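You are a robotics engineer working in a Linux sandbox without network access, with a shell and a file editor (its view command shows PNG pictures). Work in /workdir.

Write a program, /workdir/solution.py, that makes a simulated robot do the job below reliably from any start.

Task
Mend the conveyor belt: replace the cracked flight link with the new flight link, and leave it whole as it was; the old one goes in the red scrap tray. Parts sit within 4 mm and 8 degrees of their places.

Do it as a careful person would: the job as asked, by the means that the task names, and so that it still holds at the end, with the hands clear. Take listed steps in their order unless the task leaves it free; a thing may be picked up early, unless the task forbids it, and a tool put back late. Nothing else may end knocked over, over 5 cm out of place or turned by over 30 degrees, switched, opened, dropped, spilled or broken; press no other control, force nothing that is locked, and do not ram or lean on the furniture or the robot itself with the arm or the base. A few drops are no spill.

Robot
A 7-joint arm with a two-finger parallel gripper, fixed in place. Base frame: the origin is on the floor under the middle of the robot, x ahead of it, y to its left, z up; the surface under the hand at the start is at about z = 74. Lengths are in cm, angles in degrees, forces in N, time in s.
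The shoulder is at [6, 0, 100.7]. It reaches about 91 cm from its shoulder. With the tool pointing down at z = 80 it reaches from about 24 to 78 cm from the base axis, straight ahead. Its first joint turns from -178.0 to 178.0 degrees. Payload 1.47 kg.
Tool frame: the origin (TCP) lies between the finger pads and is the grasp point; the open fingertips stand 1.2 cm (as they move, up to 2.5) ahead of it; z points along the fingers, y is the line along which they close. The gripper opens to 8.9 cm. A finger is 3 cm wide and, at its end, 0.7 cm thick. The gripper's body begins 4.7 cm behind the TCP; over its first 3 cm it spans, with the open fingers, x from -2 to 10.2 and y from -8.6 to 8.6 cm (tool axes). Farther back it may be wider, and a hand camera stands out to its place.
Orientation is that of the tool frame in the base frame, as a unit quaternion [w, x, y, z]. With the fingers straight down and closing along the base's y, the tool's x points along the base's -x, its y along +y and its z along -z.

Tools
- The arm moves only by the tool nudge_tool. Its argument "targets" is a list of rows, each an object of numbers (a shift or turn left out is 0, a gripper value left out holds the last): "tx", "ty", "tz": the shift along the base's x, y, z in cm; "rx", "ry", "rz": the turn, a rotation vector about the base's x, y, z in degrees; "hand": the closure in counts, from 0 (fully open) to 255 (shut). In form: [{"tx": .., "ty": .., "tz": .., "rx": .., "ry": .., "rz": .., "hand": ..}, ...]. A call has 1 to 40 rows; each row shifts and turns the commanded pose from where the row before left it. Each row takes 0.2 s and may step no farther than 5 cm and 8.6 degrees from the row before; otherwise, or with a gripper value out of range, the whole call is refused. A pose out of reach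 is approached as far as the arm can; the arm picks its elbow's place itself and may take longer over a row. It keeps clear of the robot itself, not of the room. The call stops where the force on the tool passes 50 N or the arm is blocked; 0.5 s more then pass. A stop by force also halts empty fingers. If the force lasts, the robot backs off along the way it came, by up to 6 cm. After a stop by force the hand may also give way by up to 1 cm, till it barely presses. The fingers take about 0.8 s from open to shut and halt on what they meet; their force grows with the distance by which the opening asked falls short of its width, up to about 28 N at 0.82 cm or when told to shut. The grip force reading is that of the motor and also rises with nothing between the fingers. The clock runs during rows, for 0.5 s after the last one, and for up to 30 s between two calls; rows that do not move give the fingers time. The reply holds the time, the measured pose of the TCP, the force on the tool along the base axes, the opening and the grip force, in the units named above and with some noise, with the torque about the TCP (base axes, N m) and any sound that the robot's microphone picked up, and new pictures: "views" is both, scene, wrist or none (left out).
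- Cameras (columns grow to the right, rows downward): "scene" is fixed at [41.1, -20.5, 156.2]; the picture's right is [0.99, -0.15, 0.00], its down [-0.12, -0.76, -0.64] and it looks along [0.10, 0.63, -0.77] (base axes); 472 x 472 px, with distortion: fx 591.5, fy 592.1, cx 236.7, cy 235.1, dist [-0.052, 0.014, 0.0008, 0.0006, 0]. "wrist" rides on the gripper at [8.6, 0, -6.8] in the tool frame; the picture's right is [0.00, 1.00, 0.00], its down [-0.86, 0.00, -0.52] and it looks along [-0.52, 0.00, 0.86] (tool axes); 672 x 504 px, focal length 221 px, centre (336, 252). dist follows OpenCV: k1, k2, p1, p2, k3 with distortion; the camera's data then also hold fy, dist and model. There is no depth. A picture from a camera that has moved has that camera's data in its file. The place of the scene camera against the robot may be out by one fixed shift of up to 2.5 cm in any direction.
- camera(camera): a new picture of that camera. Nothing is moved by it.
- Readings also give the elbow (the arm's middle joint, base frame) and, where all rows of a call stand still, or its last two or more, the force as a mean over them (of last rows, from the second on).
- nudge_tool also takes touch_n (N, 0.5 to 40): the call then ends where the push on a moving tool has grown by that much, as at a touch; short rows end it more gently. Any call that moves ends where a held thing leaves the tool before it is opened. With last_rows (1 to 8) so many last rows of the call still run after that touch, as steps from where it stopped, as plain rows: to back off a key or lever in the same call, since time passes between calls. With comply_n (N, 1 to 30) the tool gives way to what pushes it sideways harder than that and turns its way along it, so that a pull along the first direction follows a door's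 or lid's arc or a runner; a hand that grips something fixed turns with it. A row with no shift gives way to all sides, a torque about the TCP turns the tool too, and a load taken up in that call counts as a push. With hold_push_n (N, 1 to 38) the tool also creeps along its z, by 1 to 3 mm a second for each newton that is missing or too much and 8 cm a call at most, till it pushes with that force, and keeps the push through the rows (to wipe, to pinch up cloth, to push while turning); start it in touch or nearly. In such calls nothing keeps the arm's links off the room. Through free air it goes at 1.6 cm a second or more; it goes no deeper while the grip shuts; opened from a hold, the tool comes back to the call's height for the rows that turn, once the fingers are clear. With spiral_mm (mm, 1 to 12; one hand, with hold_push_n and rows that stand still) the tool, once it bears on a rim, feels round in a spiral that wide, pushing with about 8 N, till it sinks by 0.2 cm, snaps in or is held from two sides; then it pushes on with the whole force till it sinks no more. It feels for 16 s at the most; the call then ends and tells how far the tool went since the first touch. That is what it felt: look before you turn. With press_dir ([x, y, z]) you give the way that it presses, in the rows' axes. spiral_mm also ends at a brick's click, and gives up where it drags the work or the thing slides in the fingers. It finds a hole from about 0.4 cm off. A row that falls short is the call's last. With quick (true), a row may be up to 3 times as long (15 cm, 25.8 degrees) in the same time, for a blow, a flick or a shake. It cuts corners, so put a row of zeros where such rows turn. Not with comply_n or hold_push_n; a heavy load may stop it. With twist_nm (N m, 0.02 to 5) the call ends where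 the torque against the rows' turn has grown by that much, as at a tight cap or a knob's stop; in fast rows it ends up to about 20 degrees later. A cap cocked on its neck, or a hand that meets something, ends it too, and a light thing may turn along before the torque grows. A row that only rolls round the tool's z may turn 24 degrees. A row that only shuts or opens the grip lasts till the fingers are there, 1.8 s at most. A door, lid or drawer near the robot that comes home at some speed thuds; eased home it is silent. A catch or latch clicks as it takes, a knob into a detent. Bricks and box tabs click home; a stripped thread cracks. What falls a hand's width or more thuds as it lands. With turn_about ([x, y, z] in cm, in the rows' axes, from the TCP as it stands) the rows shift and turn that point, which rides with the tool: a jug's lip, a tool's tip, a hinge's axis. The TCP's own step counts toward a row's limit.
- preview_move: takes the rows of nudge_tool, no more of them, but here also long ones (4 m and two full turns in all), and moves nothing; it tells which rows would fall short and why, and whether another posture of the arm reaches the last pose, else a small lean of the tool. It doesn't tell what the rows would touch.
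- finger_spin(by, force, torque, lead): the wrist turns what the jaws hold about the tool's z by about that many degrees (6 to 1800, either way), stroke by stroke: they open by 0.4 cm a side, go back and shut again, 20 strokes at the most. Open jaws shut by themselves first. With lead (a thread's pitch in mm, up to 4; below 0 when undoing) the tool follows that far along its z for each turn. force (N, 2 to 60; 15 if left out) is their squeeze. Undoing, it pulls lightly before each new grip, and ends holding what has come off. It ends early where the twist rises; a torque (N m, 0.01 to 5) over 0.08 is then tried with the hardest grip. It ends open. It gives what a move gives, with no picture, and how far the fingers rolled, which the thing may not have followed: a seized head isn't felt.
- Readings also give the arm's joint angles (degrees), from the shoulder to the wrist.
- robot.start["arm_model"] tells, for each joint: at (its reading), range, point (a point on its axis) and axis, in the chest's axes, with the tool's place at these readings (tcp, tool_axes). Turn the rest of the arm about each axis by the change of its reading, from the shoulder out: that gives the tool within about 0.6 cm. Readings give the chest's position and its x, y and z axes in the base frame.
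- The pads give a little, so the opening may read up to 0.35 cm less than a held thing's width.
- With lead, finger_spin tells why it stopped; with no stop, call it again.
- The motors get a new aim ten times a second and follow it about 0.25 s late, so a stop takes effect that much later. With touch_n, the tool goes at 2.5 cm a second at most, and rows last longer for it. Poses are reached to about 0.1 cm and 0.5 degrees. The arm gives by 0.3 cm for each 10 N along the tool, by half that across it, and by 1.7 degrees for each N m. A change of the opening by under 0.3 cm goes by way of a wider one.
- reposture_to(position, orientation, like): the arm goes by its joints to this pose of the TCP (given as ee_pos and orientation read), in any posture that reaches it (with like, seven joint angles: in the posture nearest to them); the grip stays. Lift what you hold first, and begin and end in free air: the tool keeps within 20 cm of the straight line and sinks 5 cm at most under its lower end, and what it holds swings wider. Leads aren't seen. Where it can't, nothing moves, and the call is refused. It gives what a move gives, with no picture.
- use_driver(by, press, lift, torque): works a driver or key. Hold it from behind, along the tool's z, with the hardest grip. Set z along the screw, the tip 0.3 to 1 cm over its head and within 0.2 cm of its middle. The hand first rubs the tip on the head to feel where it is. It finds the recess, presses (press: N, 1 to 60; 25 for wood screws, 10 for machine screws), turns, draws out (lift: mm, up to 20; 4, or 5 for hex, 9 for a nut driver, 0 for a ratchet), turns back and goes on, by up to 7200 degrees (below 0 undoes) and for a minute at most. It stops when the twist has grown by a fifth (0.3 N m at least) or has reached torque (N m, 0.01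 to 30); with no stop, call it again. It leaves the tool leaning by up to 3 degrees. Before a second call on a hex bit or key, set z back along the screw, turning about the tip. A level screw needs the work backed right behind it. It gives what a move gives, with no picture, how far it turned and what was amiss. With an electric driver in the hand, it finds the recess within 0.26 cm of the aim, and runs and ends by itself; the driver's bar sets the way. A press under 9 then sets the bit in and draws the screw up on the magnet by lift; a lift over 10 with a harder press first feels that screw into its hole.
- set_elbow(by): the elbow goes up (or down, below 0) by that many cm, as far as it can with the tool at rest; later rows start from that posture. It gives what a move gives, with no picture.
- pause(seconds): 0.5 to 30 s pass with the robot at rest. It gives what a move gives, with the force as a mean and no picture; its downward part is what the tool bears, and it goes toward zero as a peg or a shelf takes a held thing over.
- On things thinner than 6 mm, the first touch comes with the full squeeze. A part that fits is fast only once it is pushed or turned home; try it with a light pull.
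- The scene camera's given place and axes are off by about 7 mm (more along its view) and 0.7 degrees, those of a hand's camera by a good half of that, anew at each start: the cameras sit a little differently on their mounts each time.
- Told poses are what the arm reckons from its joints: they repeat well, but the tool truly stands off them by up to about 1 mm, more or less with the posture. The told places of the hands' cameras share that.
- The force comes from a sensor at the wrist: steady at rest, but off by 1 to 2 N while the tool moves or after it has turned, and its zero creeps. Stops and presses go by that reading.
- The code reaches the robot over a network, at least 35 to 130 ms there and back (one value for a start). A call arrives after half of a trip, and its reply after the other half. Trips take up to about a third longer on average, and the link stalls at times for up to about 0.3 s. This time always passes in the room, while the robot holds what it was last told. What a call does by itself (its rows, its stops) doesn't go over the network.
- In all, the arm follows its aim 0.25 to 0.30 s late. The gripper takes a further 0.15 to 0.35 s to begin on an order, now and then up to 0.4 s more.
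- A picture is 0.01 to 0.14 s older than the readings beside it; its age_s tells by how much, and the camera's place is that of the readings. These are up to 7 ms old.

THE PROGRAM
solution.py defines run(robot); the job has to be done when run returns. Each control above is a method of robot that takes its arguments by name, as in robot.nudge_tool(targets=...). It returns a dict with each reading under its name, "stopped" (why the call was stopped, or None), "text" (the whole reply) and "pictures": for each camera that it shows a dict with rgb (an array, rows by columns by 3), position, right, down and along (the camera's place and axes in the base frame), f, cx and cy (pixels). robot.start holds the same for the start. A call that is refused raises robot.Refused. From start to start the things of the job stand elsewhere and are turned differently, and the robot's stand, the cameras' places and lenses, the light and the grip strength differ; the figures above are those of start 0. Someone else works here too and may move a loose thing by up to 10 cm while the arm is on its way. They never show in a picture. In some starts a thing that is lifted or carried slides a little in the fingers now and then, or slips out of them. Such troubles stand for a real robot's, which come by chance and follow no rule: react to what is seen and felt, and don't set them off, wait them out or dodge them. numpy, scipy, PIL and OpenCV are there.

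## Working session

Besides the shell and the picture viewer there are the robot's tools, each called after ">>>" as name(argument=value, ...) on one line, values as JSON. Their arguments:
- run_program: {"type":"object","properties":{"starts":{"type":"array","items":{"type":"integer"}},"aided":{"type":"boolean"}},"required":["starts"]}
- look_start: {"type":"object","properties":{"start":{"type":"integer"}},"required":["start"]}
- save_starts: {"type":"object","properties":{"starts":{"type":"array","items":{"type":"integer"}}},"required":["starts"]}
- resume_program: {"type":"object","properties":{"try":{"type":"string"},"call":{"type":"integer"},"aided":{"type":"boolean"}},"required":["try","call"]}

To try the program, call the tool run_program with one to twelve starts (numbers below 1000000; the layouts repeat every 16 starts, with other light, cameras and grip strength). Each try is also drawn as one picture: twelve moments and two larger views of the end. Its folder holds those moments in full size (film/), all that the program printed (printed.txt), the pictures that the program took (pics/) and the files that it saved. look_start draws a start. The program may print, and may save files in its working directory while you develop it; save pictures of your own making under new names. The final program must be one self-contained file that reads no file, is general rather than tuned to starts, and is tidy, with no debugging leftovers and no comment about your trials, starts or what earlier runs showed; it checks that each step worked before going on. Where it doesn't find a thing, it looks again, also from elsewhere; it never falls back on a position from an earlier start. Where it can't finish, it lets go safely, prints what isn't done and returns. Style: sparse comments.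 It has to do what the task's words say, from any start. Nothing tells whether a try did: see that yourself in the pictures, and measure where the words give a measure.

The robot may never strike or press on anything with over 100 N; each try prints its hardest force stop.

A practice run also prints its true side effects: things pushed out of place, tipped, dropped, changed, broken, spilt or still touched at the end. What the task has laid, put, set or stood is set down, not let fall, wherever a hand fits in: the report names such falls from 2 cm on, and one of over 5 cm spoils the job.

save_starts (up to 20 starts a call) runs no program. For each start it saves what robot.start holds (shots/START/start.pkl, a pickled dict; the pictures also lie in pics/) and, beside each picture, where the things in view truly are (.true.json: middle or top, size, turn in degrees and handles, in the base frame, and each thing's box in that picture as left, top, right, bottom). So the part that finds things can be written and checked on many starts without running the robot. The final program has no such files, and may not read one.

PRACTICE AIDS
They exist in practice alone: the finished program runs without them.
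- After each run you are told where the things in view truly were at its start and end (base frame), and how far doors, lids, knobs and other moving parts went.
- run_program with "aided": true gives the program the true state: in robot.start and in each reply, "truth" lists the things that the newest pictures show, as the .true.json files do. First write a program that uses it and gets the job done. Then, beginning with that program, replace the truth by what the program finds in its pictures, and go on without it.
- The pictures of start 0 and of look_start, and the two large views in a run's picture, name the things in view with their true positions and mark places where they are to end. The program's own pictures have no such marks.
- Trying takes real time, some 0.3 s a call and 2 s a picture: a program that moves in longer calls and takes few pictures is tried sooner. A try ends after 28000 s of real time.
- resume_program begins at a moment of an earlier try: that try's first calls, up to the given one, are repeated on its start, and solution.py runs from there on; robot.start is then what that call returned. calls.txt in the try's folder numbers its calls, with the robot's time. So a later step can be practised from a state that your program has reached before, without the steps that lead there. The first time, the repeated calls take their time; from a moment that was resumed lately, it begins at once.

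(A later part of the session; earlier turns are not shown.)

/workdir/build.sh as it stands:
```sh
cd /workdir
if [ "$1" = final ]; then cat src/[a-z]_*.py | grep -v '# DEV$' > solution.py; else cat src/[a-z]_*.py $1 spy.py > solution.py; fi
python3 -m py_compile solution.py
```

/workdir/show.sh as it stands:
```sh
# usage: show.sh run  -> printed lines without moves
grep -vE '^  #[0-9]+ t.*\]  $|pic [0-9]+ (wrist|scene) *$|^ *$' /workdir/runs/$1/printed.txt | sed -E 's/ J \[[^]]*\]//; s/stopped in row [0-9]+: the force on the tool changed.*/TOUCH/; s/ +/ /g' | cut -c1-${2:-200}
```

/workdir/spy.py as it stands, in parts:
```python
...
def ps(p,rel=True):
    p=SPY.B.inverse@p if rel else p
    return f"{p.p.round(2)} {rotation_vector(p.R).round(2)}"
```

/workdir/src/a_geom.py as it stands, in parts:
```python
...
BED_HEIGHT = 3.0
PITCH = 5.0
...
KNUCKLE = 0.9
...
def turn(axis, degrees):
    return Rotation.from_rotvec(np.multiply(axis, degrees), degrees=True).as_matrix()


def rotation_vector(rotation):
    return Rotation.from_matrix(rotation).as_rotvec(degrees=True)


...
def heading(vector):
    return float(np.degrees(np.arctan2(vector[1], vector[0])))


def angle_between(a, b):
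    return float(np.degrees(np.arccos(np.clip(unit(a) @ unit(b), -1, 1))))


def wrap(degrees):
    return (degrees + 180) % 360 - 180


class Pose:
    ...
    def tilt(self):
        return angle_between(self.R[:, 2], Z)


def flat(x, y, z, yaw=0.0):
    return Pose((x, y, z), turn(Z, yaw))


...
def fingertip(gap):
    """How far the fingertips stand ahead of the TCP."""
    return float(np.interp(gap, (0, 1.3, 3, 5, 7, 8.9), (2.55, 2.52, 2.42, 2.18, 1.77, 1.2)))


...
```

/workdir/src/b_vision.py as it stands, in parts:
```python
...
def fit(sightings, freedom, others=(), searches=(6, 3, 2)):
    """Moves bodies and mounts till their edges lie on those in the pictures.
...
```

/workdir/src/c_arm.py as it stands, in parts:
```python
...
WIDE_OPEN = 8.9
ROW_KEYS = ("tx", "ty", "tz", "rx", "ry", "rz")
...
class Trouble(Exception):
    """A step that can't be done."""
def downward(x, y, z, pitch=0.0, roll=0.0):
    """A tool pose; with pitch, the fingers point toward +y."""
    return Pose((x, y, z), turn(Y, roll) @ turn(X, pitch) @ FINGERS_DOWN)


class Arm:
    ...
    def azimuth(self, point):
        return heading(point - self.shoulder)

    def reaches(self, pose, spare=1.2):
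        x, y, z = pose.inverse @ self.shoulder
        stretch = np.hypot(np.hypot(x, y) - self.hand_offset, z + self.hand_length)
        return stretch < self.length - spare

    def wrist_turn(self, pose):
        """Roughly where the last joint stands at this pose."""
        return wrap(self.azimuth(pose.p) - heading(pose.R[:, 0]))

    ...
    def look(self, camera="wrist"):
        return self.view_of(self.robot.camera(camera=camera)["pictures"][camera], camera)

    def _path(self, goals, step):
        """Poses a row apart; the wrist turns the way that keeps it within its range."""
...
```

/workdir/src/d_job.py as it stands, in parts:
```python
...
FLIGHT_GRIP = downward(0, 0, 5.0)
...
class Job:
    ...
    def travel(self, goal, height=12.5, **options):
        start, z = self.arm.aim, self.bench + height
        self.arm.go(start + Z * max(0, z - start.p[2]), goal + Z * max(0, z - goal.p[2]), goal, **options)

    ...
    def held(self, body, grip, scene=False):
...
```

```bash
cd /workdir && cat src/c_arm.py src/d_job.py spy.py dev.py mont.py
```

```text
# The arm

WIDE_OPEN = 8.9
ROW_KEYS = ("tx", "ty", "tz", "rx", "ry", "rz")
# Fingers down and closing along x, with the hand's camera toward +y.
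FINGERS_DOWN = np.array([[0.0, 1, 0], [1, 0, 0], [0, 0, -1]])


class Trouble(Exception):
    """A step that can't be done."""


def downward(x, y, z, pitch=0.0, roll=0.0):
    """A tool pose; with pitch, the fingers point toward +y."""
    return Pose((x, y, z), turn(Y, roll) @ turn(X, pitch) @ FINGERS_DOWN)


class Arm:
    def __init__(self, robot):
        self.robot = robot
        self.reading = robot.start
        self.aim = self.pose
        self.mounts = {"wrist": Mount(), "scene": Mount()}
        model = robot.start["arm_model"]
        shoulder, elbow, wrist, flange = np.array(model["point"])[[1, 3, 5, 6]]
        self.shoulder = shoulder + robot.start["chest position"]
        self.length = np.linalg.norm(elbow - shoulder) + np.linalg.norm(wrist - elbow)
        hand, along = model["tcp"] - wrist, unit(model["tcp"] - flange)
        self.hand_length = hand @ along
        self.hand_offset = np.linalg.norm(np.cross(hand, along))

    @property
    def pose(self):
        w, x, y, z = self.reading["orientation"]
        return Pose(self.reading["ee_pos"], Rotation.from_quat([x, y, z, w]).as_matrix())

    @property
    def gap(self):
        return self.reading["finger_gap"]

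    def azimuth(self, point):
        return heading(point - self.shoulder)

    def reaches(self, pose, spare=1.2):
        x, y, z = pose.inverse @ self.shoulder
        stretch = np.hypot(np.hypot(x, y) - self.hand_offset, z + self.hand_length)
        return stretch < self.length - spare

    def wrist_turn(self, pose):
        """Roughly where the last joint stands at this pose."""
        return wrap(self.azimuth(pose.p) - heading(pose.R[:, 0]))

    def leaned_to_reach(self, pose, pivot=None):
        """The pose, with the fingers pointing as far outward as it takes to get there."""
        pivot = Pose(pose.p if pivot is None else pivot)
        axis = unit(np.cross(pose.p - self.shoulder, Z))
        for lean in range(0, 51, 2):
            leaned = pivot @ Pose(R=turn(axis, lean)) @ pivot.inverse @ pose
            if self.reaches(leaned):
                return leaned
        while not self.reaches(leaned):
            leaned += np.cross(axis, Z)
        return leaned

    def view_of(self, picture, camera):
        return View(picture, self.mounts[camera], [Body(hand_shape(self.gap), self.pose)])

    def look(self, camera="wrist"):
        return self.view_of(self.robot.camera(camera=camera)["pictures"][camera], camera)

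    def _path(self, goals, step):
        """Poses a row apart; the wrist turns the way that keeps it within its range."""
        path = [self.aim]
        wrist = self.reading["joint angles"][6]
        for goal in goals:
            start = path[-1]
            spin = wrap(heading(goal.R[:, 1]) - heading(start.R[:, 1]))
            wrist += wrap(self.azimuth(goal.p) - self.azimuth(start.p)) - spin
            laps = round((wrist - self.wrist_turn(goal)) / 360)
            spin, wrist = spin + 360 * laps, wrist - 360 * laps
            lean = rotation_vector(turn(Z, -spin) @ goal.R @ start.R.T)
            count = int(np.ceil(max(np.linalg.norm(goal.p - start.p) / step,
                                    (abs(spin) + np.linalg.norm(lean)) / 8, 1)))
            path += [Pose(start.p + share * (goal.p - start.p),
                          turn(Z, share * spin) @ turn(lean, share) @ start.R)
                     for share in np.arange(1, count + 1) / count]
        return path

    def move(self, *goals, step=3.0, gap=None, touch=None):
        """Goes through the poses. False if a touch or a stop ended the move early."""
        path = self._path(goals, step)
        options = {} if touch is None else {"touch_n": touch}
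        for first in range(0, len(path) - 1, 39):
            part = path[first:first + 40]
            rows = [dict(zip(ROW_KEYS, np.r_[b.p - a.p, rotation_vector(b.R @ a.R.T)].tolist()))
                    for a, b in zip(part, part[1:])]
            if gap is not None:
                rows[0]["hand"] = round(255 * (1 - gap / WIDE_OPEN))
            self.reading = self.robot.nudge_tool(targets=rows + [{}], **options)
            self.aim = self._aim_after(part)
            if self.reading["stopped"] or self.aim is not part[-1]:
                return False
        return True

    def _aim_after(self, path):
        pose, aim = self.pose, path[-1]
        if self.reading["stopped"]:
            aims = [Pose(a.p + share * (b.p - a.p), a.R if share < 0.5 else b.R)
                    for a, b in zip(path, path[1:]) for share in np.linspace(0, 1, 41)]
            aim = min(aims, key=lambda other: np.linalg.norm(other.p - pose.p))
        off = aim.inverse @ pose
        astray = np.linalg.norm(off.p) > 0.6 or np.linalg.norm(rotation_vector(off.R)) > 2.5
        return pose if astray else aim

    def go(self, *goals, **options):
        if not self.move(*goals, **options):
            raise Trouble(f"the arm didn't get to {goals[-1].p.round(1)}")

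    def grip(self, gap=0.0):
        rows = [{"hand": round(255 * (1 - gap / WIDE_OPEN))}, {}, {}, {}]
        self.reading = self.robot.nudge_tool(targets=rows)


# The job

FLIGHT_GRIP = downward(0, 0, 5.0)
ROD_GRIP = downward(0, -1.7, 1.85)


class Job:
    def __init__(self, robot):
        self.arm = Arm(robot)
        self.rods = {}

    @property
    def bodies(self):
        return [self.bed, *self.flats.values(), self.old, self.new, self.rest, self.tray, *self.rods.values()]

    def survey(self):
        arm = self.arm
        scene = arm.view_of(arm.robot.start["pictures"]["scene"], "scene")
        frame = find_standing(scene, CHAIN, "blue", TABLE_Z + BED_HEIGHT).pose
        arm.go(frame @ downward(0, -13, 19, 15), step=4)
        views = [arm.look()]
        frame = find_standing(views[0], CHAIN, "blue", TABLE_Z + BED_HEIGHT).pose
        for yaw, y, z, pitch in ((60, -4, 11, 10), (-60, -4, 11, 10), (0, -10, 8, 25), (0, -5, 10, 0)):
            arm.go(frame @ flat(0, 0, 0, yaw) @ downward(0, y, z, pitch))
            views.append(arm.look())
        belt = Body(BELT, frame)
        share = fit([(view, belt) for view in views],
                    {arm.mounts["wrist"]: (0.5, 0.5, 1, 1, 1, 1), belt: (1, 1, 0.5, 0, 0, 2)},
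                    searches=(10, 6, 3, 2, 2))
        self.belt = frame = belt.pose
        self.bench = frame.p[2] - BED_HEIGHT
        print('belt', ps(frame), share, ps(arm.mounts["wrist"].pose, 0))
        seen = find_standing(scene, CHAIN, "blue", frame.p[2]).pose
        arm.mounts["scene"].pose += (frame.p - seen.p) @ scene.pose.R
        share = fit([(scene, belt)], {arm.mounts["scene"]: (2, 2, 3, 1, 1, 1)})
        print('scene', share, ps(arm.mounts["scene"].pose, 0))
        self.bed = Body(BED, frame)
        self.old = Body(OLD_LINK, frame)
        self.flats = {k: Body(FLAT_LINK, frame @ flat(k * PITCH, 0, 0)) for k in (-2, -1, 1, 2)}
        self.rods = {k: Body(ROD, frame @ flat(k * PITCH / 2, -HALF_WIDTH, ROD_Z)) for k in (-3, -1, 1, 3)}
        self.new = find_standing(scene, NEW_LINK, "blue", self.bench, [belt])
        self.rest = find_standing(scene, REST, "dark", self.bench, [belt])
        self.tray = find_standing(scene, TRAY, "red", self.bench, [belt])
        for body in (self.rest, self.tray):
            self.square(body)
        print([ps(b.pose) for b in (self.new, self.rest, self.tray)])

    def square(self, body):
        if body.pose.R[:, 1] @ self.belt.R[:, 1] < 0:
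            body.pose = body.pose @ flat(0, 0, 0, 180)

    def track(self, body, view, freedom=(1, 1, 0.02, 0, 0, 10), searches=(8, 4, 2)):
        before = body.pose
        share = fit([(view, body)], {body: freedom}, self.bodies, searches)
        print('track', round(share, 2), ps(body.pose))
        if share < 0.55:
            body.pose = before
        return share >= 0.55

    def locate(self, body, colour):
        view = self.arm.look()
        if self.track(body, view):
            return
        known = [other for other in self.bodies if other is not body]
        found = find_standing(view, body.shape, colour, self.bench, known) or find_standing(self.arm.look("scene"), body.shape, colour, self.bench, known)
        if not found:
            raise Trouble("not found")
        print('MOVED', ps(body.pose), ps(found.pose))
        body.pose = found.pose
        if colour != "blue":
            self.square(body)

    def travel(self, goal, height=12.5, **options):
        start, z = self.arm.aim, self.bench + height
        self.arm.go(start + Z * max(0, z - start.p[2]), goal + Z * max(0, z - goal.p[2]), goal, **options)

    def approach(self, body, colour, hover, **options):
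        for _ in range(5):
            before = body.pose
            self.travel(hover(before), **options)
            self.locate(body, colour)
            if np.linalg.norm(before.p - body.pose.p) < 1.5:
                return
        raise Trouble("keeps moving")

    def held(self, body, grip, scene=False):
        arm = self.arm
        views = [arm.look()] + ([arm.look("scene")] if scene else [])
        if arm.gap < 0.4:
            arm.look("scene")
            raise Trouble("LOST")
        for vs in ([views[:1], views] if scene else [views]):
            body.pose = arm.pose @ grip.inverse
            share = fit([(v, body) for v in vs], {body: (0.1, 1, 0.3, 5, 0, 0.3)}, self.bodies, (8, 4, 2))
            now = body.pose.inverse @ arm.pose
            print('held', round(share, 2), ps(now @ Pose(R=FINGERS_DOWN), 0))
        return now

    def draw_rod(self, side):
        arm, rod = self.arm, self.rods[side]
        grasp = rod.pose @ ROD_GRIP
        self.travel(grasp + 3 * Z, gap=2.4)
        arm.go(grasp, step=0.5, touch=4)
        arm.grip()
        arm.go(grasp + -13.2 * self.belt.R[:, 1], step=0.5, touch=12)
        self.held(rod, ROD_GRIP, True)
        groove = flat(side * GROOVE_X, -4.9, GROOVE_Z + SHAFT_RADIUS)
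        self.approach(self.rest, "dark", lambda pose: pose @ groove @ ROD_GRIP + 2 * Z, height=5.7)
        self.held(rod, ROD_GRIP, True)
        arm.move(self.rest.pose @ groove @ ROD_GRIP + -0.05 * Z, step=0.3, touch=1.5)
        arm.grip(2.4)
        rod.pose = self.rest.pose @ groove
        arm.go(arm.aim + 4 * Z)
        self.track(rod, arm.look())

    def scrap(self):
        arm = self.arm
        self.travel(self.belt @ downward(0, -3, 10), gap=3)
        self.track(self.old, arm.look(), (0.2, 0.2, 0, 0, 0, 2), (4, 2))
        grasp = self.old.pose @ FLIGHT_GRIP
        arm.go(grasp + 4 * Z)
        arm.go(grasp, step=0.5, touch=4)
        arm.grip()
        arm.go(grasp + 2.5 * Z, step=0.5, touch=10)
        self.held(self.old, FLIGHT_GRIP)
        spot = flat(-1, -1, 0.4)
        self.approach(self.tray, "red", lambda pose: arm.leaned_to_reach(pose @ spot @ FLIGHT_GRIP + 4.5 * Z), height=10.5)
        self.held(self.old, FLIGHT_GRIP)
        arm.move(arm.aim + -4.7 * Z, step=0.3, touch=2)
        arm.grip(3)
        self.old.pose = arm.pose @ FLIGHT_GRIP.inverse

    def survey_links(self, links):
        self.travel(self.belt @ downward(0, -4, 9), gap=WIDE_OPEN)
        view = self.arm.look()
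        share = fit([(view, link) for link in links], {link: (0.3, 0.3, 0, 0, 0, 3) for link in links}, self.bodies, (5, 3, 2))
        print('links', share, [ps(self.belt.inverse @ link.pose, 0) for link in links])

    def link_grasp(self, pose):
        arm = self.arm
        options = sorted((1.5 * abs(roll) + 0.5 * abs(pitch) + 0.1 * flip, flip, pitch, roll)
                         for flip in (0, 180) for pitch in range(-40, 41, 5) for roll in range(-40, 41, 4))
        for _, flip, pitch, roll in options:
            edge = Pose((np.sign(roll) * PITCH / 2, 0, KNUCKLE))
            tipped = edge @ Pose(R=turn(Y, roll)) @ edge.inverse
            grip = flat(0, 0, 0, flip) @ downward(0, 0, 5.0 + 0.01 * abs(pitch), pitch)
            tipped += -X * (tipped @ (0, 0, 4))[0]
            grasp = pose @ tipped @ grip
            if arm.reaches(grasp) and arm.reaches(grasp @ Pose((0, 0, -5))) and abs(arm.wrist_turn(grasp)) < 160:
                return grasp, grip, (flip, pitch, roll)
        raise Trouble("out of reach")

    def fit_new(self):
        arm = self.arm
        self.survey_links(list(self.flats.values()))
        for _ in range(3):
            self.approach(self.new, "blue", lambda pose: self.link_grasp(pose)[0] @ Pose((0, 0, -5)), gap=4.5, height=9)
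            grasp, grip, kind = self.link_grasp(self.new.pose)
            print('grasp', kind)
            arm.go(grasp @ Pose((0, 0, -4)))
            arm.go(grasp, step=0.5, touch=4)
            self.track(self.new, arm.look())
            arm.grip()
            arm.go(grasp + 1 * Z)
            grip = self.held(self.new, grip)
            if kind[:2] == (0, 0):
                break
            here = self.new.pose
            spot = flat(*(here.p - 12 * self.belt.R[:, 1] * (kind[1] != 0))[:2], self.bench, here.yaw + np.clip(wrap(self.belt.yaw - here.yaw), -45, 45))
            arm.go(spot @ grip + Z)
            arm.move(spot @ grip + -0.2 * Z, step=0.2, touch=2)
            arm.grip(4.5)
            self.new.pose = spot
        left, right = self.flats[-1].pose @ (X * PITCH / 2), self.flats[1].pose @ (-X * PITCH / 2)
        seat = flat(*(left + right) / 2, heading(right - left))
        self.travel(seat @ grip + 2.3 * Z, height=10.5)
        grip = self.held(self.new, grip)
        for dy in (0, 0.08, -0.08, 0.16, -0.16, 0.24, -0.24):
            goal = seat @ flat(0, dy, 0) @ grip
            arm.go(goal + 2.2 * Z)
            arm.move(goal + -0.2 * Z, step=0.15, touch=2.5)
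            off = seat.inverse @ arm.pose @ grip.inverse
            print('PECK', dy, ps(off, 0))
            if off.p[2] < 0.3:
                break
        else:
            raise Trouble("link not seated")
        arm.grip(3)
        self.new.pose = seat

    def insert_rod(self, side):
        arm, rod = self.arm, self.rods[side]
        self.survey_links([self.new, *self.flats.values()])
        owner = self.new if side < 0 else self.flats[1]
        hinge = owner.pose @ flat(-PITCH / 2, -HALF_WIDTH, KNUCKLE)
        self.travel(rod.pose @ ROD_GRIP + 5 * Z + rod.pose.R[:, 1], gap=2.4)
        if not self.track(rod, arm.look()):
            raise Trouble("rod not seen")
        grasp = rod.pose @ ROD_GRIP
        arm.go(grasp + 2.5 * Z)
        arm.go(grasp, step=0.5, touch=4)
        arm.grip()
        grip = rod.pose.inverse @ arm.pose
        grip = Pose((0, *grip.p[1:]), FINGERS_DOWN)
        print('grip', grip.p)
        arm.go(grasp + 2 * Z)
        self.held(rod, grip, True)
        self.travel(hinge @ flat(0, -13, 0) @ grip, height=5.7)
        self.held(rod, grip, True)
        arm.move(hinge @ flat(0, 0.2, 0) @ grip, step=0.3, touch=2.5)
        off = hinge.inverse @ arm.pose @ grip.inverse
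        print('PUSH', ps(off, 0))
        if off.p[1] < -0.25:
            self.held(rod, grip, True)
            raise Trouble("rod stuck")
        arm.grip(2.4)
        rod.pose = hinge


def run(robot):
    job = Job(robot)
    try:
        job.survey()
        job.draw_rod(-1)
        job.draw_rod(1)
        job.scrap()
        job.fit_new()
        job.insert_rod(1)
        job.insert_rod(-1)
        job.survey_links([job.new, *job.flats.values(), *job.rods.values()])
        print("DONE")
    except Trouble as trouble:
        print("Not done:", trouble)
        job.arm.look(); job.arm.look("scene")
import pickle as _pk, time as _tm
class Spy:
    def __init__(s,r):
        s.r=r; s.start=r.start; s.Refused=r.Refused; s.n=0; s.last=r.start; s.f=open('log.pkl','wb'); s.k=0
        s.B=Pose(R=turn(Z,-45)); s.save(r.start); s.changes(r.start)
    def save(s,o):
        for c,p in (o.get('pictures') or {}).items():
            _pk.dump(dict(call=s.n,cam=c,pic=p,ee_pos=s.last['ee_pos'],orientation=s.last['orientation'],finger_gap=s.last['finger_gap'],truth=o.get('truth')),s.f); s.f.flush(); s.k+=1
    seen=[]
    def changes(s,o):
        out=[]
        for t in o.get('truth') or []:
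            if 'centre' not in t: continue
            key=(t['name'],t['centre'],t['yaw'],t['tilt'])
            if key not in s.seen:
                s.seen.append(key); out.append(f"{t['name'][:5]}{(s.B.inverse@t['centre']).round(2).tolist()}y{t['yaw']+45:.0f}t{t['tilt']}")
        return ' '.join(out) if s.n>10 else ''
    def __getattr__(s,name):
        def call(**kw):
            o=getattr(s.r,name)(**kw); s.n+=1
            if 'ee_pos' in o: s.last=o
            s.save(o)
            if name=='camera':
                print(f'  #{s.n} pic {s.k-1}',kw['camera'],s.changes(o))
            else:
                ex={k:v for k,v in o.items() if k not in('stopped','text','t','ee_pos','orientation','wrist_force','ft_torque','finger_gap','grasp_force','joint angles','elbow',"joints allow a turn about the tool's z of",'chest position','chest axes','truth','pictures','mean force') and not k.startswith('stopped in')}
                print(f"  #{s.n} t{o['t']}",(s.B.inverse@o['ee_pos']).round(2).tolist(),'F',(np.array(o['wrist_force'])@s.B.R).round(1).tolist(),'g',o['finger_gap'],'J',[round(j) for j in o['joint angles']],(o['stopped'] or '')[:60],ex or '')
            return o
        return call
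_run=run
def run(robot):
    global SPY
    np.set_printoptions(suppress=True,precision=2,linewidth=200)
    SPY=Spy(robot)
    try: _run(SPY)
    finally: print(' '*2500)
def ps(p,rel=True):
    p=SPY.B.inverse@p if rel else p
    return f"{p.p.round(2)} {rotation_vector(p.R).round(2)}"
import glob,pickle,json,time
exec(''.join(open(f).read() for f in sorted(glob.glob('/workdir/src/[a-y]_*.py'))))
from mont import mont
np.set_printoptions(suppress=True,precision=3,linewidth=200)
def toolpose(o):
    q=o['orientation']; return Pose(o['ee_pos'],Rotation.from_quat(q[1:]+q[:1]).as_matrix())
def ps(p): return f"{p.p.round(3)} {rotation_vector(p.R).round(2)}"
def overlay(view,bodies,others=(),k=3,crop=True,search=2,gamma=1):
    im=cv2.resize((255*(view.rgb/255)**gamma).astype(np.uint8),None,fx=k,fy=k,interpolation=cv2.INTER_CUBIC); P=[]
    for b in bodies:
        e=Edges(view,b,list(others)+list(bodies),search)
        if not len(e.local): continue
        px=view.project(b.pose@e.local); P.append(px)
        for p,er,w in zip(px,e.errors(),e.weight):
            c=(255,255,0) if abs(er)<.4 and w>.1 else (255,0,0) if w>.1 else (255,0,255)
            cv2.circle(im,tuple(np.round(((p+.5)*k-.5)*16).astype(int)),16,c,-1,cv2.LINE_AA,4)
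    if crop and P:
        P=np.vstack(P); a=np.maximum((P.min(0)-10)*k,0).astype(int); b=((P.max(0)+10)*k).astype(int)
        im=im[a[1]:b[1],a[0]:b[0]]
    return im
def truth(i):
    T={}
    for f in ('scene','wrist'):
        for t in json.load(open(f'/workdir/shots/{i}/pics/000_{f}.true.json'))['things']: T[t['name']]=t
    Bf=flat(0,0,0,-45); c=np.round(Bf.inverse@T['cracked flight link']['centre']); belt=Bf@flat(c[0],c[1],77)
    n=T['new flight link']
    return dict(belt=belt,rest=belt@flat(-17,-16,-3),tray=belt@flat(29,-5,-3),new=flat(*n['centre'][:2],74,n['yaw']))
def err(b,t,sym=360):
    if b is None: return 'NONE'
    d=t.inverse@(b.pose if hasattr(b,'pose') else b); return f"{d.p.round(2)} {(d.yaw+sym/2)%sym-sym/2:.2f}"
def load(run):
    f=open(f'/workdir/runs/{run}/log.pkl','rb'); L=[]
    while True:
        try: L.append(pickle.load(f))
        except EOFError: return L
def mk(o,m): return View(o['pic'],m,[Body(hand_shape(o['finger_gap']),toolpose(o))])
import sys
from PIL import Image
def mont(ims,cols,out,scale=1):
    ims=[(Image.open(i) if isinstance(i,str) else Image.fromarray(i) if not isinstance(i,Image.Image) else i).convert('RGB') for i in ims]
    ims=[i.resize((int(i.width*scale),int(i.height*scale)),Image.LANCZOS) for i in ims]
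    w=max(i.width for i in ims);h=max(i.height for i in ims)
    M=Image.new('RGB',(w*cols,h*((len(ims)+cols-1)//cols)))
    for k,i in enumerate(ims): M.paste(i,(k%cols*w,k//cols*h))
    M.save(out)
if __name__=='__main__':
    mont(sys.argv[4:],int(sys.argv[2]),sys.argv[1],float(sys.argv[3]))
```

```bash
cd /workdir && ls runs; for r in runs/006*; do echo $r; ./show.sh $(basename $r) | tail -45; done; cat exp2.py; ls runs/006_start0; nproc
```

```text
002_start0
003_start0
004_start0
005_start1
005_start10
005_start13
005_start15
005_start2
005_start3
005_start4
005_start6
006_start1
006_start3
006_start4
007_start3
runs/006_start1
belt [14.97 56.03 77.05] [-0. -0. 0.09] 0.8753954733511803 [-0.35 0.45 0.43] [-0. 0.21 0.04]
scene 0.9210789210789211 [-0.09 -1.21 -0.79] [-0.79 0.16 -0.67]
['[-18.17 67.85 74.05] [ 0. -0. 167.39]', '[-2.1 39.93 74.05] [-0. 0. 0.09]', '[43.82 51.13 74.05] [ 0. -0. 0.11]']
 #15 pic 7 wrist flat [9.97, 55.93, 77.9]y0t0 white[12.45, 41.58, 77.9]y0t90
held 0.91 [ 0. -1.77 1.77] [1.9 0. 0.13]
held 0.91 [-0.01 -1.58 2. ] [-1.17 0. 0.03]
 #18 pic 9 wrist flat [4.88, 56.07, 77.9]y0t0 flat [9.9, 56.0, 77.9]y-1t0 white[7.35, 55.01, 77.8]y-1t90 white[-4.17, 39.67, 77.9]y0t90
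track 0.71 [-2.01 40.01 74.01] [-0. 0. 0.08]
held 0.9 [-0.02 -1.67 1.89] [-1.45 0. 0.2 ]
held 0.9 [-0.02 -1.67 1.89] [-1.45 0. 0.2 ]
 #21 t35.5 [-4.15, 33.17, 77.83] F [0.1, -0.1, 0.7] g 1.27 TOUCH
 #24 pic 12 wrist white[-4.03, 39.81, 75.9]y0t90
track 0.97 [-4.09 34.89 75.94] [-0. 0. -0.16]
 #29 pic 13 wrist flat [20.01, 55.93, 77.9]y0t0 white[17.39, 41.58, 77.9]y0t90
held 0.95 [-0.03 -1.94 1.83] [1.31 0.01 0.26]
held 0.94 [-0.04 -1.89 1.88] [-0.74 0. 0.17]
 #32 pic 15 wrist white[0.07, 39.81, 77.9]y0t90
track 0.68 [-1.99 40.03 74.02] [-0. 0. 0.11]
held 0.94 [-0.04 -1.89 1.89] [-1.73 0. 0.19]
held 0.94 [-0.04 -1.89 1.89] [-1.73 0. 0.19]
 #35 t57.3 [0.04, 33.14, 77.82] F [0.1, -0.4, 0.7] g 1.27 TOUCH
 #38 pic 18 wrist white[0.07, 39.95, 75.9]y0t90
track 0.98 [ 0.11 35.06 75.95] [-0. 0. -0.1]
 #39 t61.6 [0.02, 33.07, 82.45] F [0.1, -0.1, 0.1] g 2.95 {'out of reach, approached as far as the arm can': "row 1 (row 1: the arm would meet the robot's body; short by 1.8 cm and 0.0 degrees)"}
Not done: the arm didn't get to [48.1 26.9 87. ]
runs/006_start3
track 0.7 [-6.96 55.04 73.88] [ 0. 0. -0.11]
held 0.89 [-0.02 -1.65 1.66] [-0.55 -0. 0.37]
held 0.92 [-0.02 -1.72 1.57] [ 1.05 -0. 0.36]
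 #35 t57.5 [-5.2, 48.5, 77.61] F [-0.1, -0.5, 0.4] g 1.28 TOUCH
 #38 pic 18 wrist white[-5.16, 54.94, 75.9]y0t90
track 0.97 [-5.19 50.1 75.81] [ 0. 0. -0.38]
track 0.83 [ 9.9 70.99 76.9 ] [ 0. -0. -0.82]
 #45 pic 20 wrist flat [4.88, 71.06, 77.9]y0t0 flat [14.85, 70.99, 77.9]y0t0 white[2.4, 70.0, 77.8]y0t90 white[17.39, 69.86, 77.9]y0t90 crack[9.55, 70.92, 82.2]y-1t0
held 0.5 [-0.02 0.07 5.01] [ 0.65 -0. 0.17]
 #47 pic 21 wrist crack[37.48, 64.91, 81.6]y0t0
track 0.87 [38.98 66.03 73.87] [ 0. 0. -0.16]
held 0.76 [0.02 0.01 4.95] [ 0.75 -0. 0.12]
 #49 t78.4 [37.52, 65.05, 79.33] F [-0.1, -0.5, 0.5] g 0.8 TOUCH
 #52 pic 23 wrist crack[37.55, 64.98, 77.1]y0t0
links 0.9095607235142119 ['[-10.05 0.03 -0. ] [0. 0. 0.]', '[-5.11 -0. -0. ] [0. 0. 0.02]', '[ 4.94 -0.06 -0. ] [-0. -0. -0.58]', '[10.03 -0.02 -0. ] [ 0. -0. -0.28]']
track 0.87 [-19.34 76.7 73.88] [ 0. -0. -126.33]
grasp (0, -15, 0)
track 0.7 [-19.36 76.71 73.87] [ -0. -0. -126.37]
 #60 pic 26 wrist new f[-19.37, 76.37, 77.7]y-127t0
held 0.71 [ 0.06 -0.3 5.19] [-14.79 -0.03 0.19]
 #62 t101.3 [-20.07, 64.42, 79.08] F [0.4, -0.1, 0.6] g 0.8 TOUCH
 #65 pic 27 wrist new f[-19.73, 64.42, 76.7]y-82t0
track 0.84 [-19.7 64.54 73.88] [ -0. -0. -81.88]
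grasp (0, 0, 0)
track 0.78 [-19.76 64.5 73.87] [ 0. -0. -81.92]
 #71 pic 29 wrist new f[-19.73, 64.56, 77.7]y-82t0
held 0.76 [ 0.07 -0.3 5.04] [ 0.29 -0. 0.19]
 #73 pic 30 wrist new f[9.69, 71.06, 82.1]y-1t0
held 0.59 [-0.03 -0.35 5.01] [ 0.36 -0. 0.24]
 #75 t119.2 [9.69, 70.68, 82.92] F [2.1, -0.4, -0.2] g 0.8 TOUCH
PECK 0 [-0.18 -0.02 1. ] [-0.09 -0.24 -0.17]
 #77 t122.2 [9.55, 70.89, 83.52] F [0.2, 0.4, 0.4] g 0.8 TOUCH
PECK 0.08 [-0.32 0.18 1.6 ] [-0.04 -0.13 -0.38]
 #79 t125.8 [9.69, 70.58, 82.96] F [2.1, -0.1, -0.4] g 0.8 TOUCH
PECK -0.08 [-0.17 -0.11 1.04] [ 0.02 -0.28 -0.28]
 #81 t128.9 [9.55, 70.97, 83.55] F [0.4, 0.1, 0.6] g 0.8 TOUCH
PECK 0.16 [-0.33 0.26 1.63] [-0.04 -0.13 -0.38]
 #83 t131.6 [9.54, 70.58, 83.53] F [-0.5, 0.2, 0.1] g 0.8 TOUCH
PECK -0.16 [-0.33 -0.12 1.61] [ 0.06 -0.17 -0.38]
 #85 t134.6 [9.57, 71.06, 83.53] F [-0.4, 0.2, 0.3] g 0.8 TOUCH
PECK 0.24 [-0.3 0.36 1.61] [-0.04 -0.13 -0.38]
 #87 t137.3 [9.52, 70.53, 83.53] F [-0.3, 0.1, -0.1] g 0.8 TOUCH
PECK -0.24 [-0.35 -0.16 1.61] [ 0.11 -0.07 -0.38]
Not done: link not seated
 #88 pic 31 wrist flat [4.81, 70.99, 77.9]y0t0 new f[9.48, 70.85, 81.3]y-1t0 white[2.33, 69.93, 77.8]y0t90
runs/006_start4
belt [-0.1 71.07 76.81] [-0. -0. -0.24] 0.861457334611697 [ 0.14 -0.08 0.25] [-0.24 -0.23 0.43]
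scene 0.9220647773279352 [-0.05 -0.76 -1.77] [-0.23 -0.11 0.06]
['[-25.69 81.31 73.81] [ -0. 0. 125.31]', '[-17.23 55.09 73.81] [-0. 0. -0.25]', '[28.69 66.04 73.81] [ 0. -0. 0.]']
 #15 pic 7 wrist flat [-5.16, 70.92, 77.9]y0t0 white[-2.76, 56.78, 77.9]y0t90 white[2.4, 69.86, 77.9]y0t90 crack[-0.14, 70.99, 79.7]y0t0
held 0.93 [ 0.08 -1.69 2.04] [1.49 0. 0.35]
held 0.93 [ 0.07 -1.69 2. ] [-0.85 0. 0.39]
 #18 pic 9 wrist flat [-10.11, 71.06, 77.9]y0t0 flat [-5.09, 70.99, 77.9]y-1t0 white[-7.64, 70.0, 77.8]y-1t90 white[-19.3, 55.08, 78.2]y-1t92 white[2.4, 69.86, 77.8]y0t90 crack[-0.07, 70.92, 79.7]y-1t
track 0.88 [-17.09 55.03 73.79] [-0. 0. -0.23]
held 0.93 [ 0.04 -1.85 1.71] [-1.28 0.01 0.8 ]
held 0.93 [ 0.04 -1.85 1.71] [-1.28 0.01 0.8 ]
 #21 t35.7 [-19.37, 48.32, 77.51] F [0.1, -0.1, 0.3] g 1.29 TOUCH
 #24 pic 12 wrist white[-19.16, 55.08, 75.9]y-1t90 rod r[-16.97, 55.01, 75.1]y0t0
track 0.96 [-19.36 50.16 75.72] [-0. 0. -1.19]
 #29 pic 13 wrist flat [4.81, 70.99, 77.9]y-1t0 flat [9.9, 70.99, 77.9]y0t0 white[2.12, 56.71, 77.8]y-1t90 white[7.35, 69.86, 77.9]y0t90 crack[-0.14, 70.99, 79.7]y-1t0
held 0.93 [ 0.08 -1.51 2.09] [ 0.95 -0. 0.46]
held 0.95 [ 0.08 -1.56 2.01] [-0.47 0. 0.47]
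 #32 pic 15 wrist white[-15.2, 54.94, 77.9]y0t90
track 0.83 [-17.08 55.08 73.8 ] [-0. 0. -0.27]
held 0.95 [ 0.05 -1.85 1.63] [0.92 0. 0.43]
held 0.95 [ 0.05 -1.85 1.63] [0.92 0. 0.43]
 #35 t57.3 [-15.32, 48.39, 77.62] F [0.1, -0.4, 0.3] g 1.29 TOUCH
 #38 pic 18 wrist white[-15.2, 54.94, 75.9]y0t90 rod r[-17.11, 55.01, 75.1]y0t0
track 0.96 [-15.31 50.08 75.73] [-0. 0. -0.79]
track 0.84 [-0.27 71.03 76.81] [-0. -0. -0.96]
 #45 pic 20 wrist flat [-5.3, 71.06, 78.6]y0t16 white[-7.64, 70.0, 77.8]y0t90 crack[-0.49, 70.92, 82.2]y-1t0
held 0.55 [ 0.03 -0.06 5.04] [ 0.86 -0. 0.27]
 #47 pic 21 wrist crack[27.44, 64.91, 81.6]y0t0
track 0.94 [28.89 66.22 73.78] [-0. 0. -0.22]
 #48 pic 22 wrist crack[27.37, 64.84, 81.6]y0t0
held 0.81 [ 0.08 -0.11 4.97] [ 0.7 -0. 0.26]
 #49 t78.8 [27.36, 64.98, 79.24] F [0.1, -0.2, 0.4] g 0.81 TOUCH
 #52 pic 23 wrist crack[27.37, 64.98, 77.1]y0t0
links 0.9446589446589446 ['[-10.09 0.01 -0. ] [-0. -0. -0.11]', '[-5.12 0. -0. ] [-0. -0. -0.09]', '[ 4.84 -0.06 -0. ] [-0. -0. -0.73]', '[ 9.94 -0.02 -0. ] [ 0. -0. -0.37]']
track 0.79 [-25.68 81.11 73.8 ] [ -0. -0. 125.21]
grasp (0, -5, -28)
track 0.72 [-25.63 81.09 73.79] [ -0. -0. 125.21]
 #60 pic 26 wrist new f[-26.23, 82.1, 77.9]y125t28
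held 0.74 [0.02 0.4 5.97] [-4.42 -0.01 0.19]
 #61 t98.4 [-26.62, 76.24, 80.64] F [0.1, 0.2, -0.9] g 0.81 {'out of reach, approached as far as the arm can': 'row 5 (row 5: the arm is stretched; short by 0.4 cm and 3.0 degrees)'}
Not done: the arm didn't get to [31. 69.8 80.8]
 #62 pic 27 wrist new f[-26.38, 77.15, 77.7]y105t16
def run(robot):
    arm=Arm(robot); B=SPY.B; b=B@flat(10,71,77)
    def e(tag):
        print(tag,((arm.pose.p-arm.aim.p)@B.R).round(2),(rotation_vector(arm.pose.R@arm.aim.R.T)@B.R).round(2),[round(j) for j in arm.reading['joint angles']],arm.reading['t'])
    a0=arm.aim
    for d in ((1,1,1),(-1,-1,-1),(1,-1,1),(-1,1,-1)):
        arm.move(a0+np.array(d),a0); e('home')
    def cen(g):
        for d in ((1,1,1),(-1,-1,-1)):
            arm.move(g+B@d,g); e('cen')
    g=b@downward(0,-13,19,15)
    arm.move(g,step=4); e('big'); cen(g)
    g=b@downward(0,-8,12)
    arm.move(g); e('down'); cen(g)
    for k in range(3):
        arm.move(b@downward(0.37,-21.2,12),step=.5); arm.move(g,step=4.9); e('loop')
    cen(g)
    for k in range(2):
        arm.move(b@downward(0.37,-21.2,12),step=.5,touch=10); arm.move(g,step=4.9); e('touchloop')
    cen(g)
    q=Rotation.from_matrix(g.R).as_quat()
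    for kw in (dict(like=[40,20,0,100,0,60,0]),dict(like=[40,20,0,100,0,60,0])):
        arm.reading=robot.reposture_to(position=g.p.tolist(),orientation=np.roll(q,1).tolist(),**kw); arm.aim=g; e('repost'); cen(g)
    print(arm.reading['text'])
    for k in range(6):
        g=b@downward(k*.33,-8-k*.21,12-k*.17)
        d=B@(.4,.4,.4)
        arm.move(g+d,g+d,g+d*-.6,g+d*-.6,g+d*.35,g+d*.35,g+d*-.2,g+d*-.2,g); e('dither')
    for k in range(6):
        g=b@downward(k*.33,-8-k*.21,12-k*.17)
        arm.move(g+Z,g+Z,g+Z,g); e('step')
2ls: cannot access 'runs/006_start0': No such file or directory
```

View /workdir/start0/pics/000_scene.png

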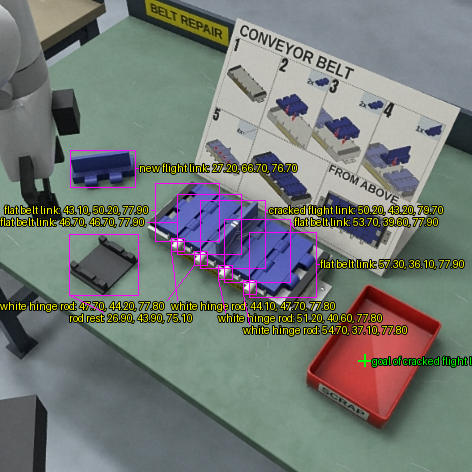

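```bash
cd /workdir && cat > exp3.py <<'E'
def run(robot):
    arm=Arm(robot)
    def rep(key,v,n=2):
        a=arm.pose
        for k in range(n): arm.reading=robot.r.nudge_tool(targets=[{key:v}]*40)
        b=arm.pose
        print(key,v,'per row',((b.p-a.p)/40/n).round(4).tolist(),(rotation_vector(b.R@a.R.T)/40/n).round(4).tolist())
    for v in (0.044,-0.046,0.1049,-0.1051,0.14,-0.16): rep('tx',v)
    for v in (0.044,-0.046): rep('ty',v)
    for v in (0.044,-0.046): rep('tz',v)
    for v in (0.24,-0.26,0.244,-0.246): rep('rz',v)
    for v in (0.24,-0.26): rep('rx',v)
E
./build.sh exp3.py
```

```text
(no output)
```

>>> run_program(starts=[0], aided=true)

```text
start 0: the program ran to its end; ended at 277 s after 32 calls; force stops 0; side effects: none; picture: runs/008_start0/film.png
truly, at the start (base frame, cm): flat belt link middle [43.1, 50.2, 77.9], turned -45.0 degrees; flat belt link middle [46.7, 46.7, 77.9], turned -45.0 degrees; flat belt link middle [53.7, 39.6, 77.9], turned -45.0 degrees; flat belt link middle [57.3, 36.1, 77.9], turned -45.0 degrees; new flight link middle [27.2, 66.7, 76.7], turned -89.0 degrees; white hinge rod middle [44.1, 47.7, 77.8], turned -45.0 degrees; white hinge rod middle [47.7, 44.2, 77.8], turned -45.0 degrees; white hinge rod middle [51.2, 40.6, 77.8], turned -45.0 degrees; white hinge rod middle [54.7, 37.1, 77.8], turned -45.0 degrees; cracked flight link middle [50.2, 43.2, 79.7], turned -45.0 degrees; scrap tray top [67.2, 19.1, 74.4], turned -45.0 degrees; rod rest middle [26.9, 43.9, 75.1], turned -45.0 degrees
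truly, at the end (base frame, cm): flat belt link middle [43.1, 50.2, 77.9], turned -45.0 degrees; flat belt link middle [46.7, 46.7, 77.9], turned -45.0 degrees; flat belt link middle [53.7, 39.6, 77.9], turned -45.0 degrees; flat belt link middle [57.3, 36.1, 77.9], turned -45.0 degrees; new flight link middle [27.2, 66.7, 76.7], turned -89.0 degrees; white hinge rod middle [44.1, 47.7, 77.8], turned -45.0 degrees; white hinge rod middle [47.7, 44.2, 77.8], turned -45.0 degrees; white hinge rod middle [51.2, 40.6, 77.8], turned -45.0 degrees; white hinge rod middle [54.7, 37.1, 77.8], turned -45.0 degrees; cracked flight link middle [50.2, 43.2, 79.7], turned -45.0 degrees; scrap tray top [67.2, 19.1, 74.4], turned -45.0 degrees; rod rest middle [26.9, 43.9, 75.1], turned -45.0 degrees
```

```bash
cd /workdir && ./show.sh 008_start0
```

```text
tx 0.044 per row [0.0405, -0.0004, 0.0] [0.0, 0.0, 0.0]
tx -0.046 per row [-0.0506, 0.0006, 0.0] [0.0, 0.0, 0.0]
tx 0.1049 per row [0.1005, -0.0006, -0.0004] [0.0, 0.0, 0.0]
tx -0.1051 per row [-0.1099, 0.0005, 0.0004] [0.0, 0.0, 0.0]
tx 0.14 per row [0.1401, -0.0005, 0.0] [0.0, 0.0, 0.0]
tx -0.16 per row [-0.1611, 0.0009, -0.0001] [0.0, 0.0, 0.0]
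ty 0.044 per row [0.0001, 0.0395, -0.0009] [0.0, 0.0, 0.0]
ty -0.046 per row [0.0005, -0.0504, 0.0014] [0.0, 0.0, 0.0]
tz 0.044 per row [0.0002, 0.0005, 0.0399] [0.0, 0.0, 0.0]
tz -0.046 per row [0.0002, -0.0004, -0.0504] [0.0, 0.0, 0.0]
rz 0.24 per row [0.0001, 0.0001, -0.0001] [-0.0014, 0.0014, 0.2375]
rz -0.26 per row [-0.0004, -0.0001, 0.0005] [-0.0019, 0.0009, -0.2576]
rz 0.244 per row [0.0001, 0.0, -0.0001] [0.0033, 0.0005, 0.2387]
rz -0.246 per row [-0.0001, -0.0002, 0.0002] [-0.0031, -0.0019, -0.2487]
rx 0.24 per row [-0.0001, 0.0004, -0.0005] [0.2432, -0.0008, 0.0008]
rx -0.26 per row [0.0008, -0.0001, -0.0004] [-0.2633, -0.0017, -0.0012]
```

```bash
cd /workdir && python3 - <<'E'
s=open('src/c_arm.py').read()
i=s.index('    def _path(self')
s=s[:i]+'''    def _path(self, goals, step):
        """Poses a row apart; the wrist turns the way that keeps it within its range."""
        path = [self.pose]
        wrist = self.reading["joint angles"][6]
        for goal in goals:
            start = path[-1]
            spin = wrap(heading(goal.R[:, 0]) - heading(start.R[:, 0]))
            wrist += wrap(self.azimuth(goal.p) - self.azimuth(start.p)) - spin
            laps = round((wrist - self.wrist_turn(goal)) / 360)
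            spin, wrist = spin + 360 * laps, wrist - 360 * laps
            lean = rotation_vector(turn(Z, -spin) @ goal.R @ start.R.T)
            count = int(np.ceil(max(np.linalg.norm(goal.p - start.p) / step,
                                    (abs(spin) + np.linalg.norm(lean)) / 8, 1)))
            path += [Pose(start.p + share * (goal.p - start.p),
                          turn(Z, share * spin) @ turn(lean, share) @ start.R)
                     for share in np.arange(1, count + 1) / count]
        return path[1:]

    def _rows(self, path):
        """Rows count in hundredths, so each makes up for the rounding of the one before."""
        aim = self.pose
        for pose in path:
            row = np.r_[pose.p - aim.p, rotation_vector(pose.R @ aim.R.T)].round(2)
            aim = Pose(aim.p + row[:3], turn(row[3:], 1) @ aim.R)
            yield dict(zip(ROW_KEYS, row.tolist()))

    def move(self, *goals, step=3.0, gap=None, touch=None):
        """Goes through the poses. False if a touch or a stop ended the move early."""
        path = self._path(goals, step)
        options = {} if touch is None else {"touch_n": touch}
        while path:
            part, path = path[:39], path[39:]
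            rows = [*self._rows(part), {}]
            if gap is not None:
                rows[0]["hand"] = closure(gap)
            self.reading = self.robot.nudge_tool(targets=rows, **options)
            if self.reading["stopped"] or not self.pose.near(part[-1], 0.6, 2.5):
                return False
        return True

    def go(self, *goals, **options):
        if not self.move(*goals, **options):
            raise Trouble(f"the arm didn't get to {goals[-1].p.round(1)}")

    def unwind(self, goal):
        """Goes to a pose in free air and ends with the elbow up."""
        x, y, z, w = Rotation.from_matrix(goal.R).as_quat().tolist()
        like = [self.azimuth(goal.p), 20, 0, 100, 0, 60, self.wrist_turn(goal)]
        try:
            self.reading = self.robot.reposture_to(position=goal.p.tolist(),
                                                   orientation=[w, x, y, z], like=like)
        except self.robot.Refused:
            self.go(goal)

    def grip(self, gap=0.0):
        self.reading = self.robot.nudge_tool(targets=[{"hand": closure(gap)}, {}, {}, {}])


'''
s=s.replace("        self.aim = self.pose\n","")
s=s.replace('''class Arm:''','''def closure(gap):
    return round(255 * (1 - gap / WIDE_OPEN))


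class Arm:''')
open('src/c_arm.py','w').write(s)
s=open('src/a_geom.py').read()
s=s.replace('''        return angle_between(self.R[:, 2], Z)
''','''        return angle_between(self.R[:, 2], Z)

    def near(self, other, distance, degrees):
        off = self.inverse @ other
        return np.linalg.norm(off.p) < distance and np.linalg.norm(rotation_vector(off.R)) < degrees
''')
open('src/a_geom.py','w').write(s)

s=open('src/d_job.py').read()
s=s.replace('arm.aim','arm.pose')
s=s.replace("arm.go(frame @ downward(0, -13, 19, 15), step=4)","arm.unwind(frame @ downward(0, -13, 19, 15))")
s=s.replace('''        self.belt = frame = belt.pose
''','''        print('belt0', ps(belt.pose), share, ps(arm.mounts["wrist"].pose, 0))
        top = belt.pose @ downward(PITCH, -4, 2 * KNUCKLE + fingertip(0))
        arm.go(top + 4 * Z, top + Z, gap=0)
        arm.move(top + -0.8 * Z, step=0.1, touch=1.5)
        belt.pose += Z * (arm.pose.p[2] - top.p[2])
        share = fit([(view, belt) for view in views],
                    {arm.mounts["wrist"]: (0.5, 0.5, 1, 1, 1, 1), belt: (1, 1, 0, 0, 0, 2)},
                    searches=(6, 3, 2, 2))
        self.belt = frame = belt.pose
''')
s=s.replace('''        self.travel(grasp + 3 * Z, gap=2.4)
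        arm.go(grasp, step=0.5, touch=4)
        arm.grip()
        arm.go(grasp + -13.2 * self.belt.R[:, 1], step=0.5, touch=12)
''','''        self.travel(grasp + 3 * Z, gap=2.4)
        arm.go(grasp + 2.5 * Z, grasp, step=0.5, touch=4)
        arm.grip()
        out = -self.belt.R[:, 1]
        grasp = arm.pose
        arm.go(grasp + out, step=0.5, touch=12)
        arm.go(grasp + 1.5 * out, grasp + 13.2 * out, step=0.5, touch=12)
''')
s=s.replace('''            spot = flat(*(here.p - 12 * self.belt.R[:, 1] * (kind[1] != 0))[:2], self.bench, here.yaw + np.clip(wrap(self.belt.yaw - here.yaw), -45, 45))
            arm.go(spot @ grip + Z)
''','''            yaw = here.yaw + np.clip(wrap(self.belt.yaw - here.yaw), -45, 45) * (kind[0] > 0)
            spots = [flat(*(self.belt @ (x, y, -BED_HEIGHT)), yaw) for x in range(-44, 15, 2) for y in range(-18, 3, 2)]
            spots = [spot for spot in spots if self.clearance(spot.p, self.new) > 8 and arm.reaches(spot @ grip + 2 * Z) and arm.reaches(spot @ FLIGHT_GRIP + 6 * Z, 2) and abs(arm.wrist_turn(spot @ FLIGHT_GRIP)) < 155 and abs(arm.wrist_turn(spot @ grip)) < 160]
            spot = min(spots, key=lambda spot: np.linalg.norm(spot.p - here.p))
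            print('spot', ps(spot))
            arm.go(arm.pose + (spot.p - here.p) * (1, 1, 0), spot @ grip + Z)
''')
s=s.replace('''    def square(self, body):''','''    def clearance(self, point, but):
        gaps = []
        for body in self.bodies:
            if body is not but:
                local, corners = body.pose.inverse @ point, body.shape.corners
                gaps.append(np.linalg.norm(local - local.clip(corners.min(0), corners.max(0))))
        return min(gaps)

    def square(self, body):''')
s=s.replace("if kind[:2] == (0, 0):","if kind == (0, 0, 0):")
s=s.replace('''        grip = self.held(self.new, grip)
        for dy in (0, 0.08, -0.08, 0.16, -0.16, 0.24, -0.24):
            goal = seat @ flat(0, dy, 0) @ grip
            arm.go(goal + 2.2 * Z)
            arm.move(goal + -0.2 * Z, step=0.15, touch=2.5)
''','''        grip = self.held(self.new, grip)
        for dy in (0, 0.08, -0.08, 0.16, -0.16, 0.24, -0.24):
            goal = seat @ flat(0, dy, 0) @ grip
            arm.go(goal + 3.2 * Z, goal + 3.2 * Z, goal + 2.4 * Z, step=0.5)
            arm.move(goal + 2.3 * Z, goal + -0.2 * Z, step=0.15, touch=2.5)
''')
s=s.replace('''        self.travel(hinge @ flat(0, -13, 0) @ grip, height=5.7)
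        self.held(rod, grip, True)
        arm.move(hinge @ flat(0, 0.2, 0) @ grip, step=0.3, touch=2.5)
''','''        self.travel(hinge @ flat(0, -14, 0) @ grip, height=5.7)
        arm.go(hinge @ flat(0, -12.8, 0) @ grip, step=0.3)
        self.held(rod, grip, True)
        arm.move(hinge @ flat(0, -12.6, 0) @ grip, hinge @ flat(0, 0.2, 0) @ grip, step=0.35, touch=2.5)
''')
s=s.replace('''        job.arm.look(); job.arm.look("scene")''','''        print(job.arm.reading["text"])
        job.arm.look(); job.arm.look("scene")''')
open('src/d_job.py','w').write(s)
E
./build.sh
```

```text
(no output)
```

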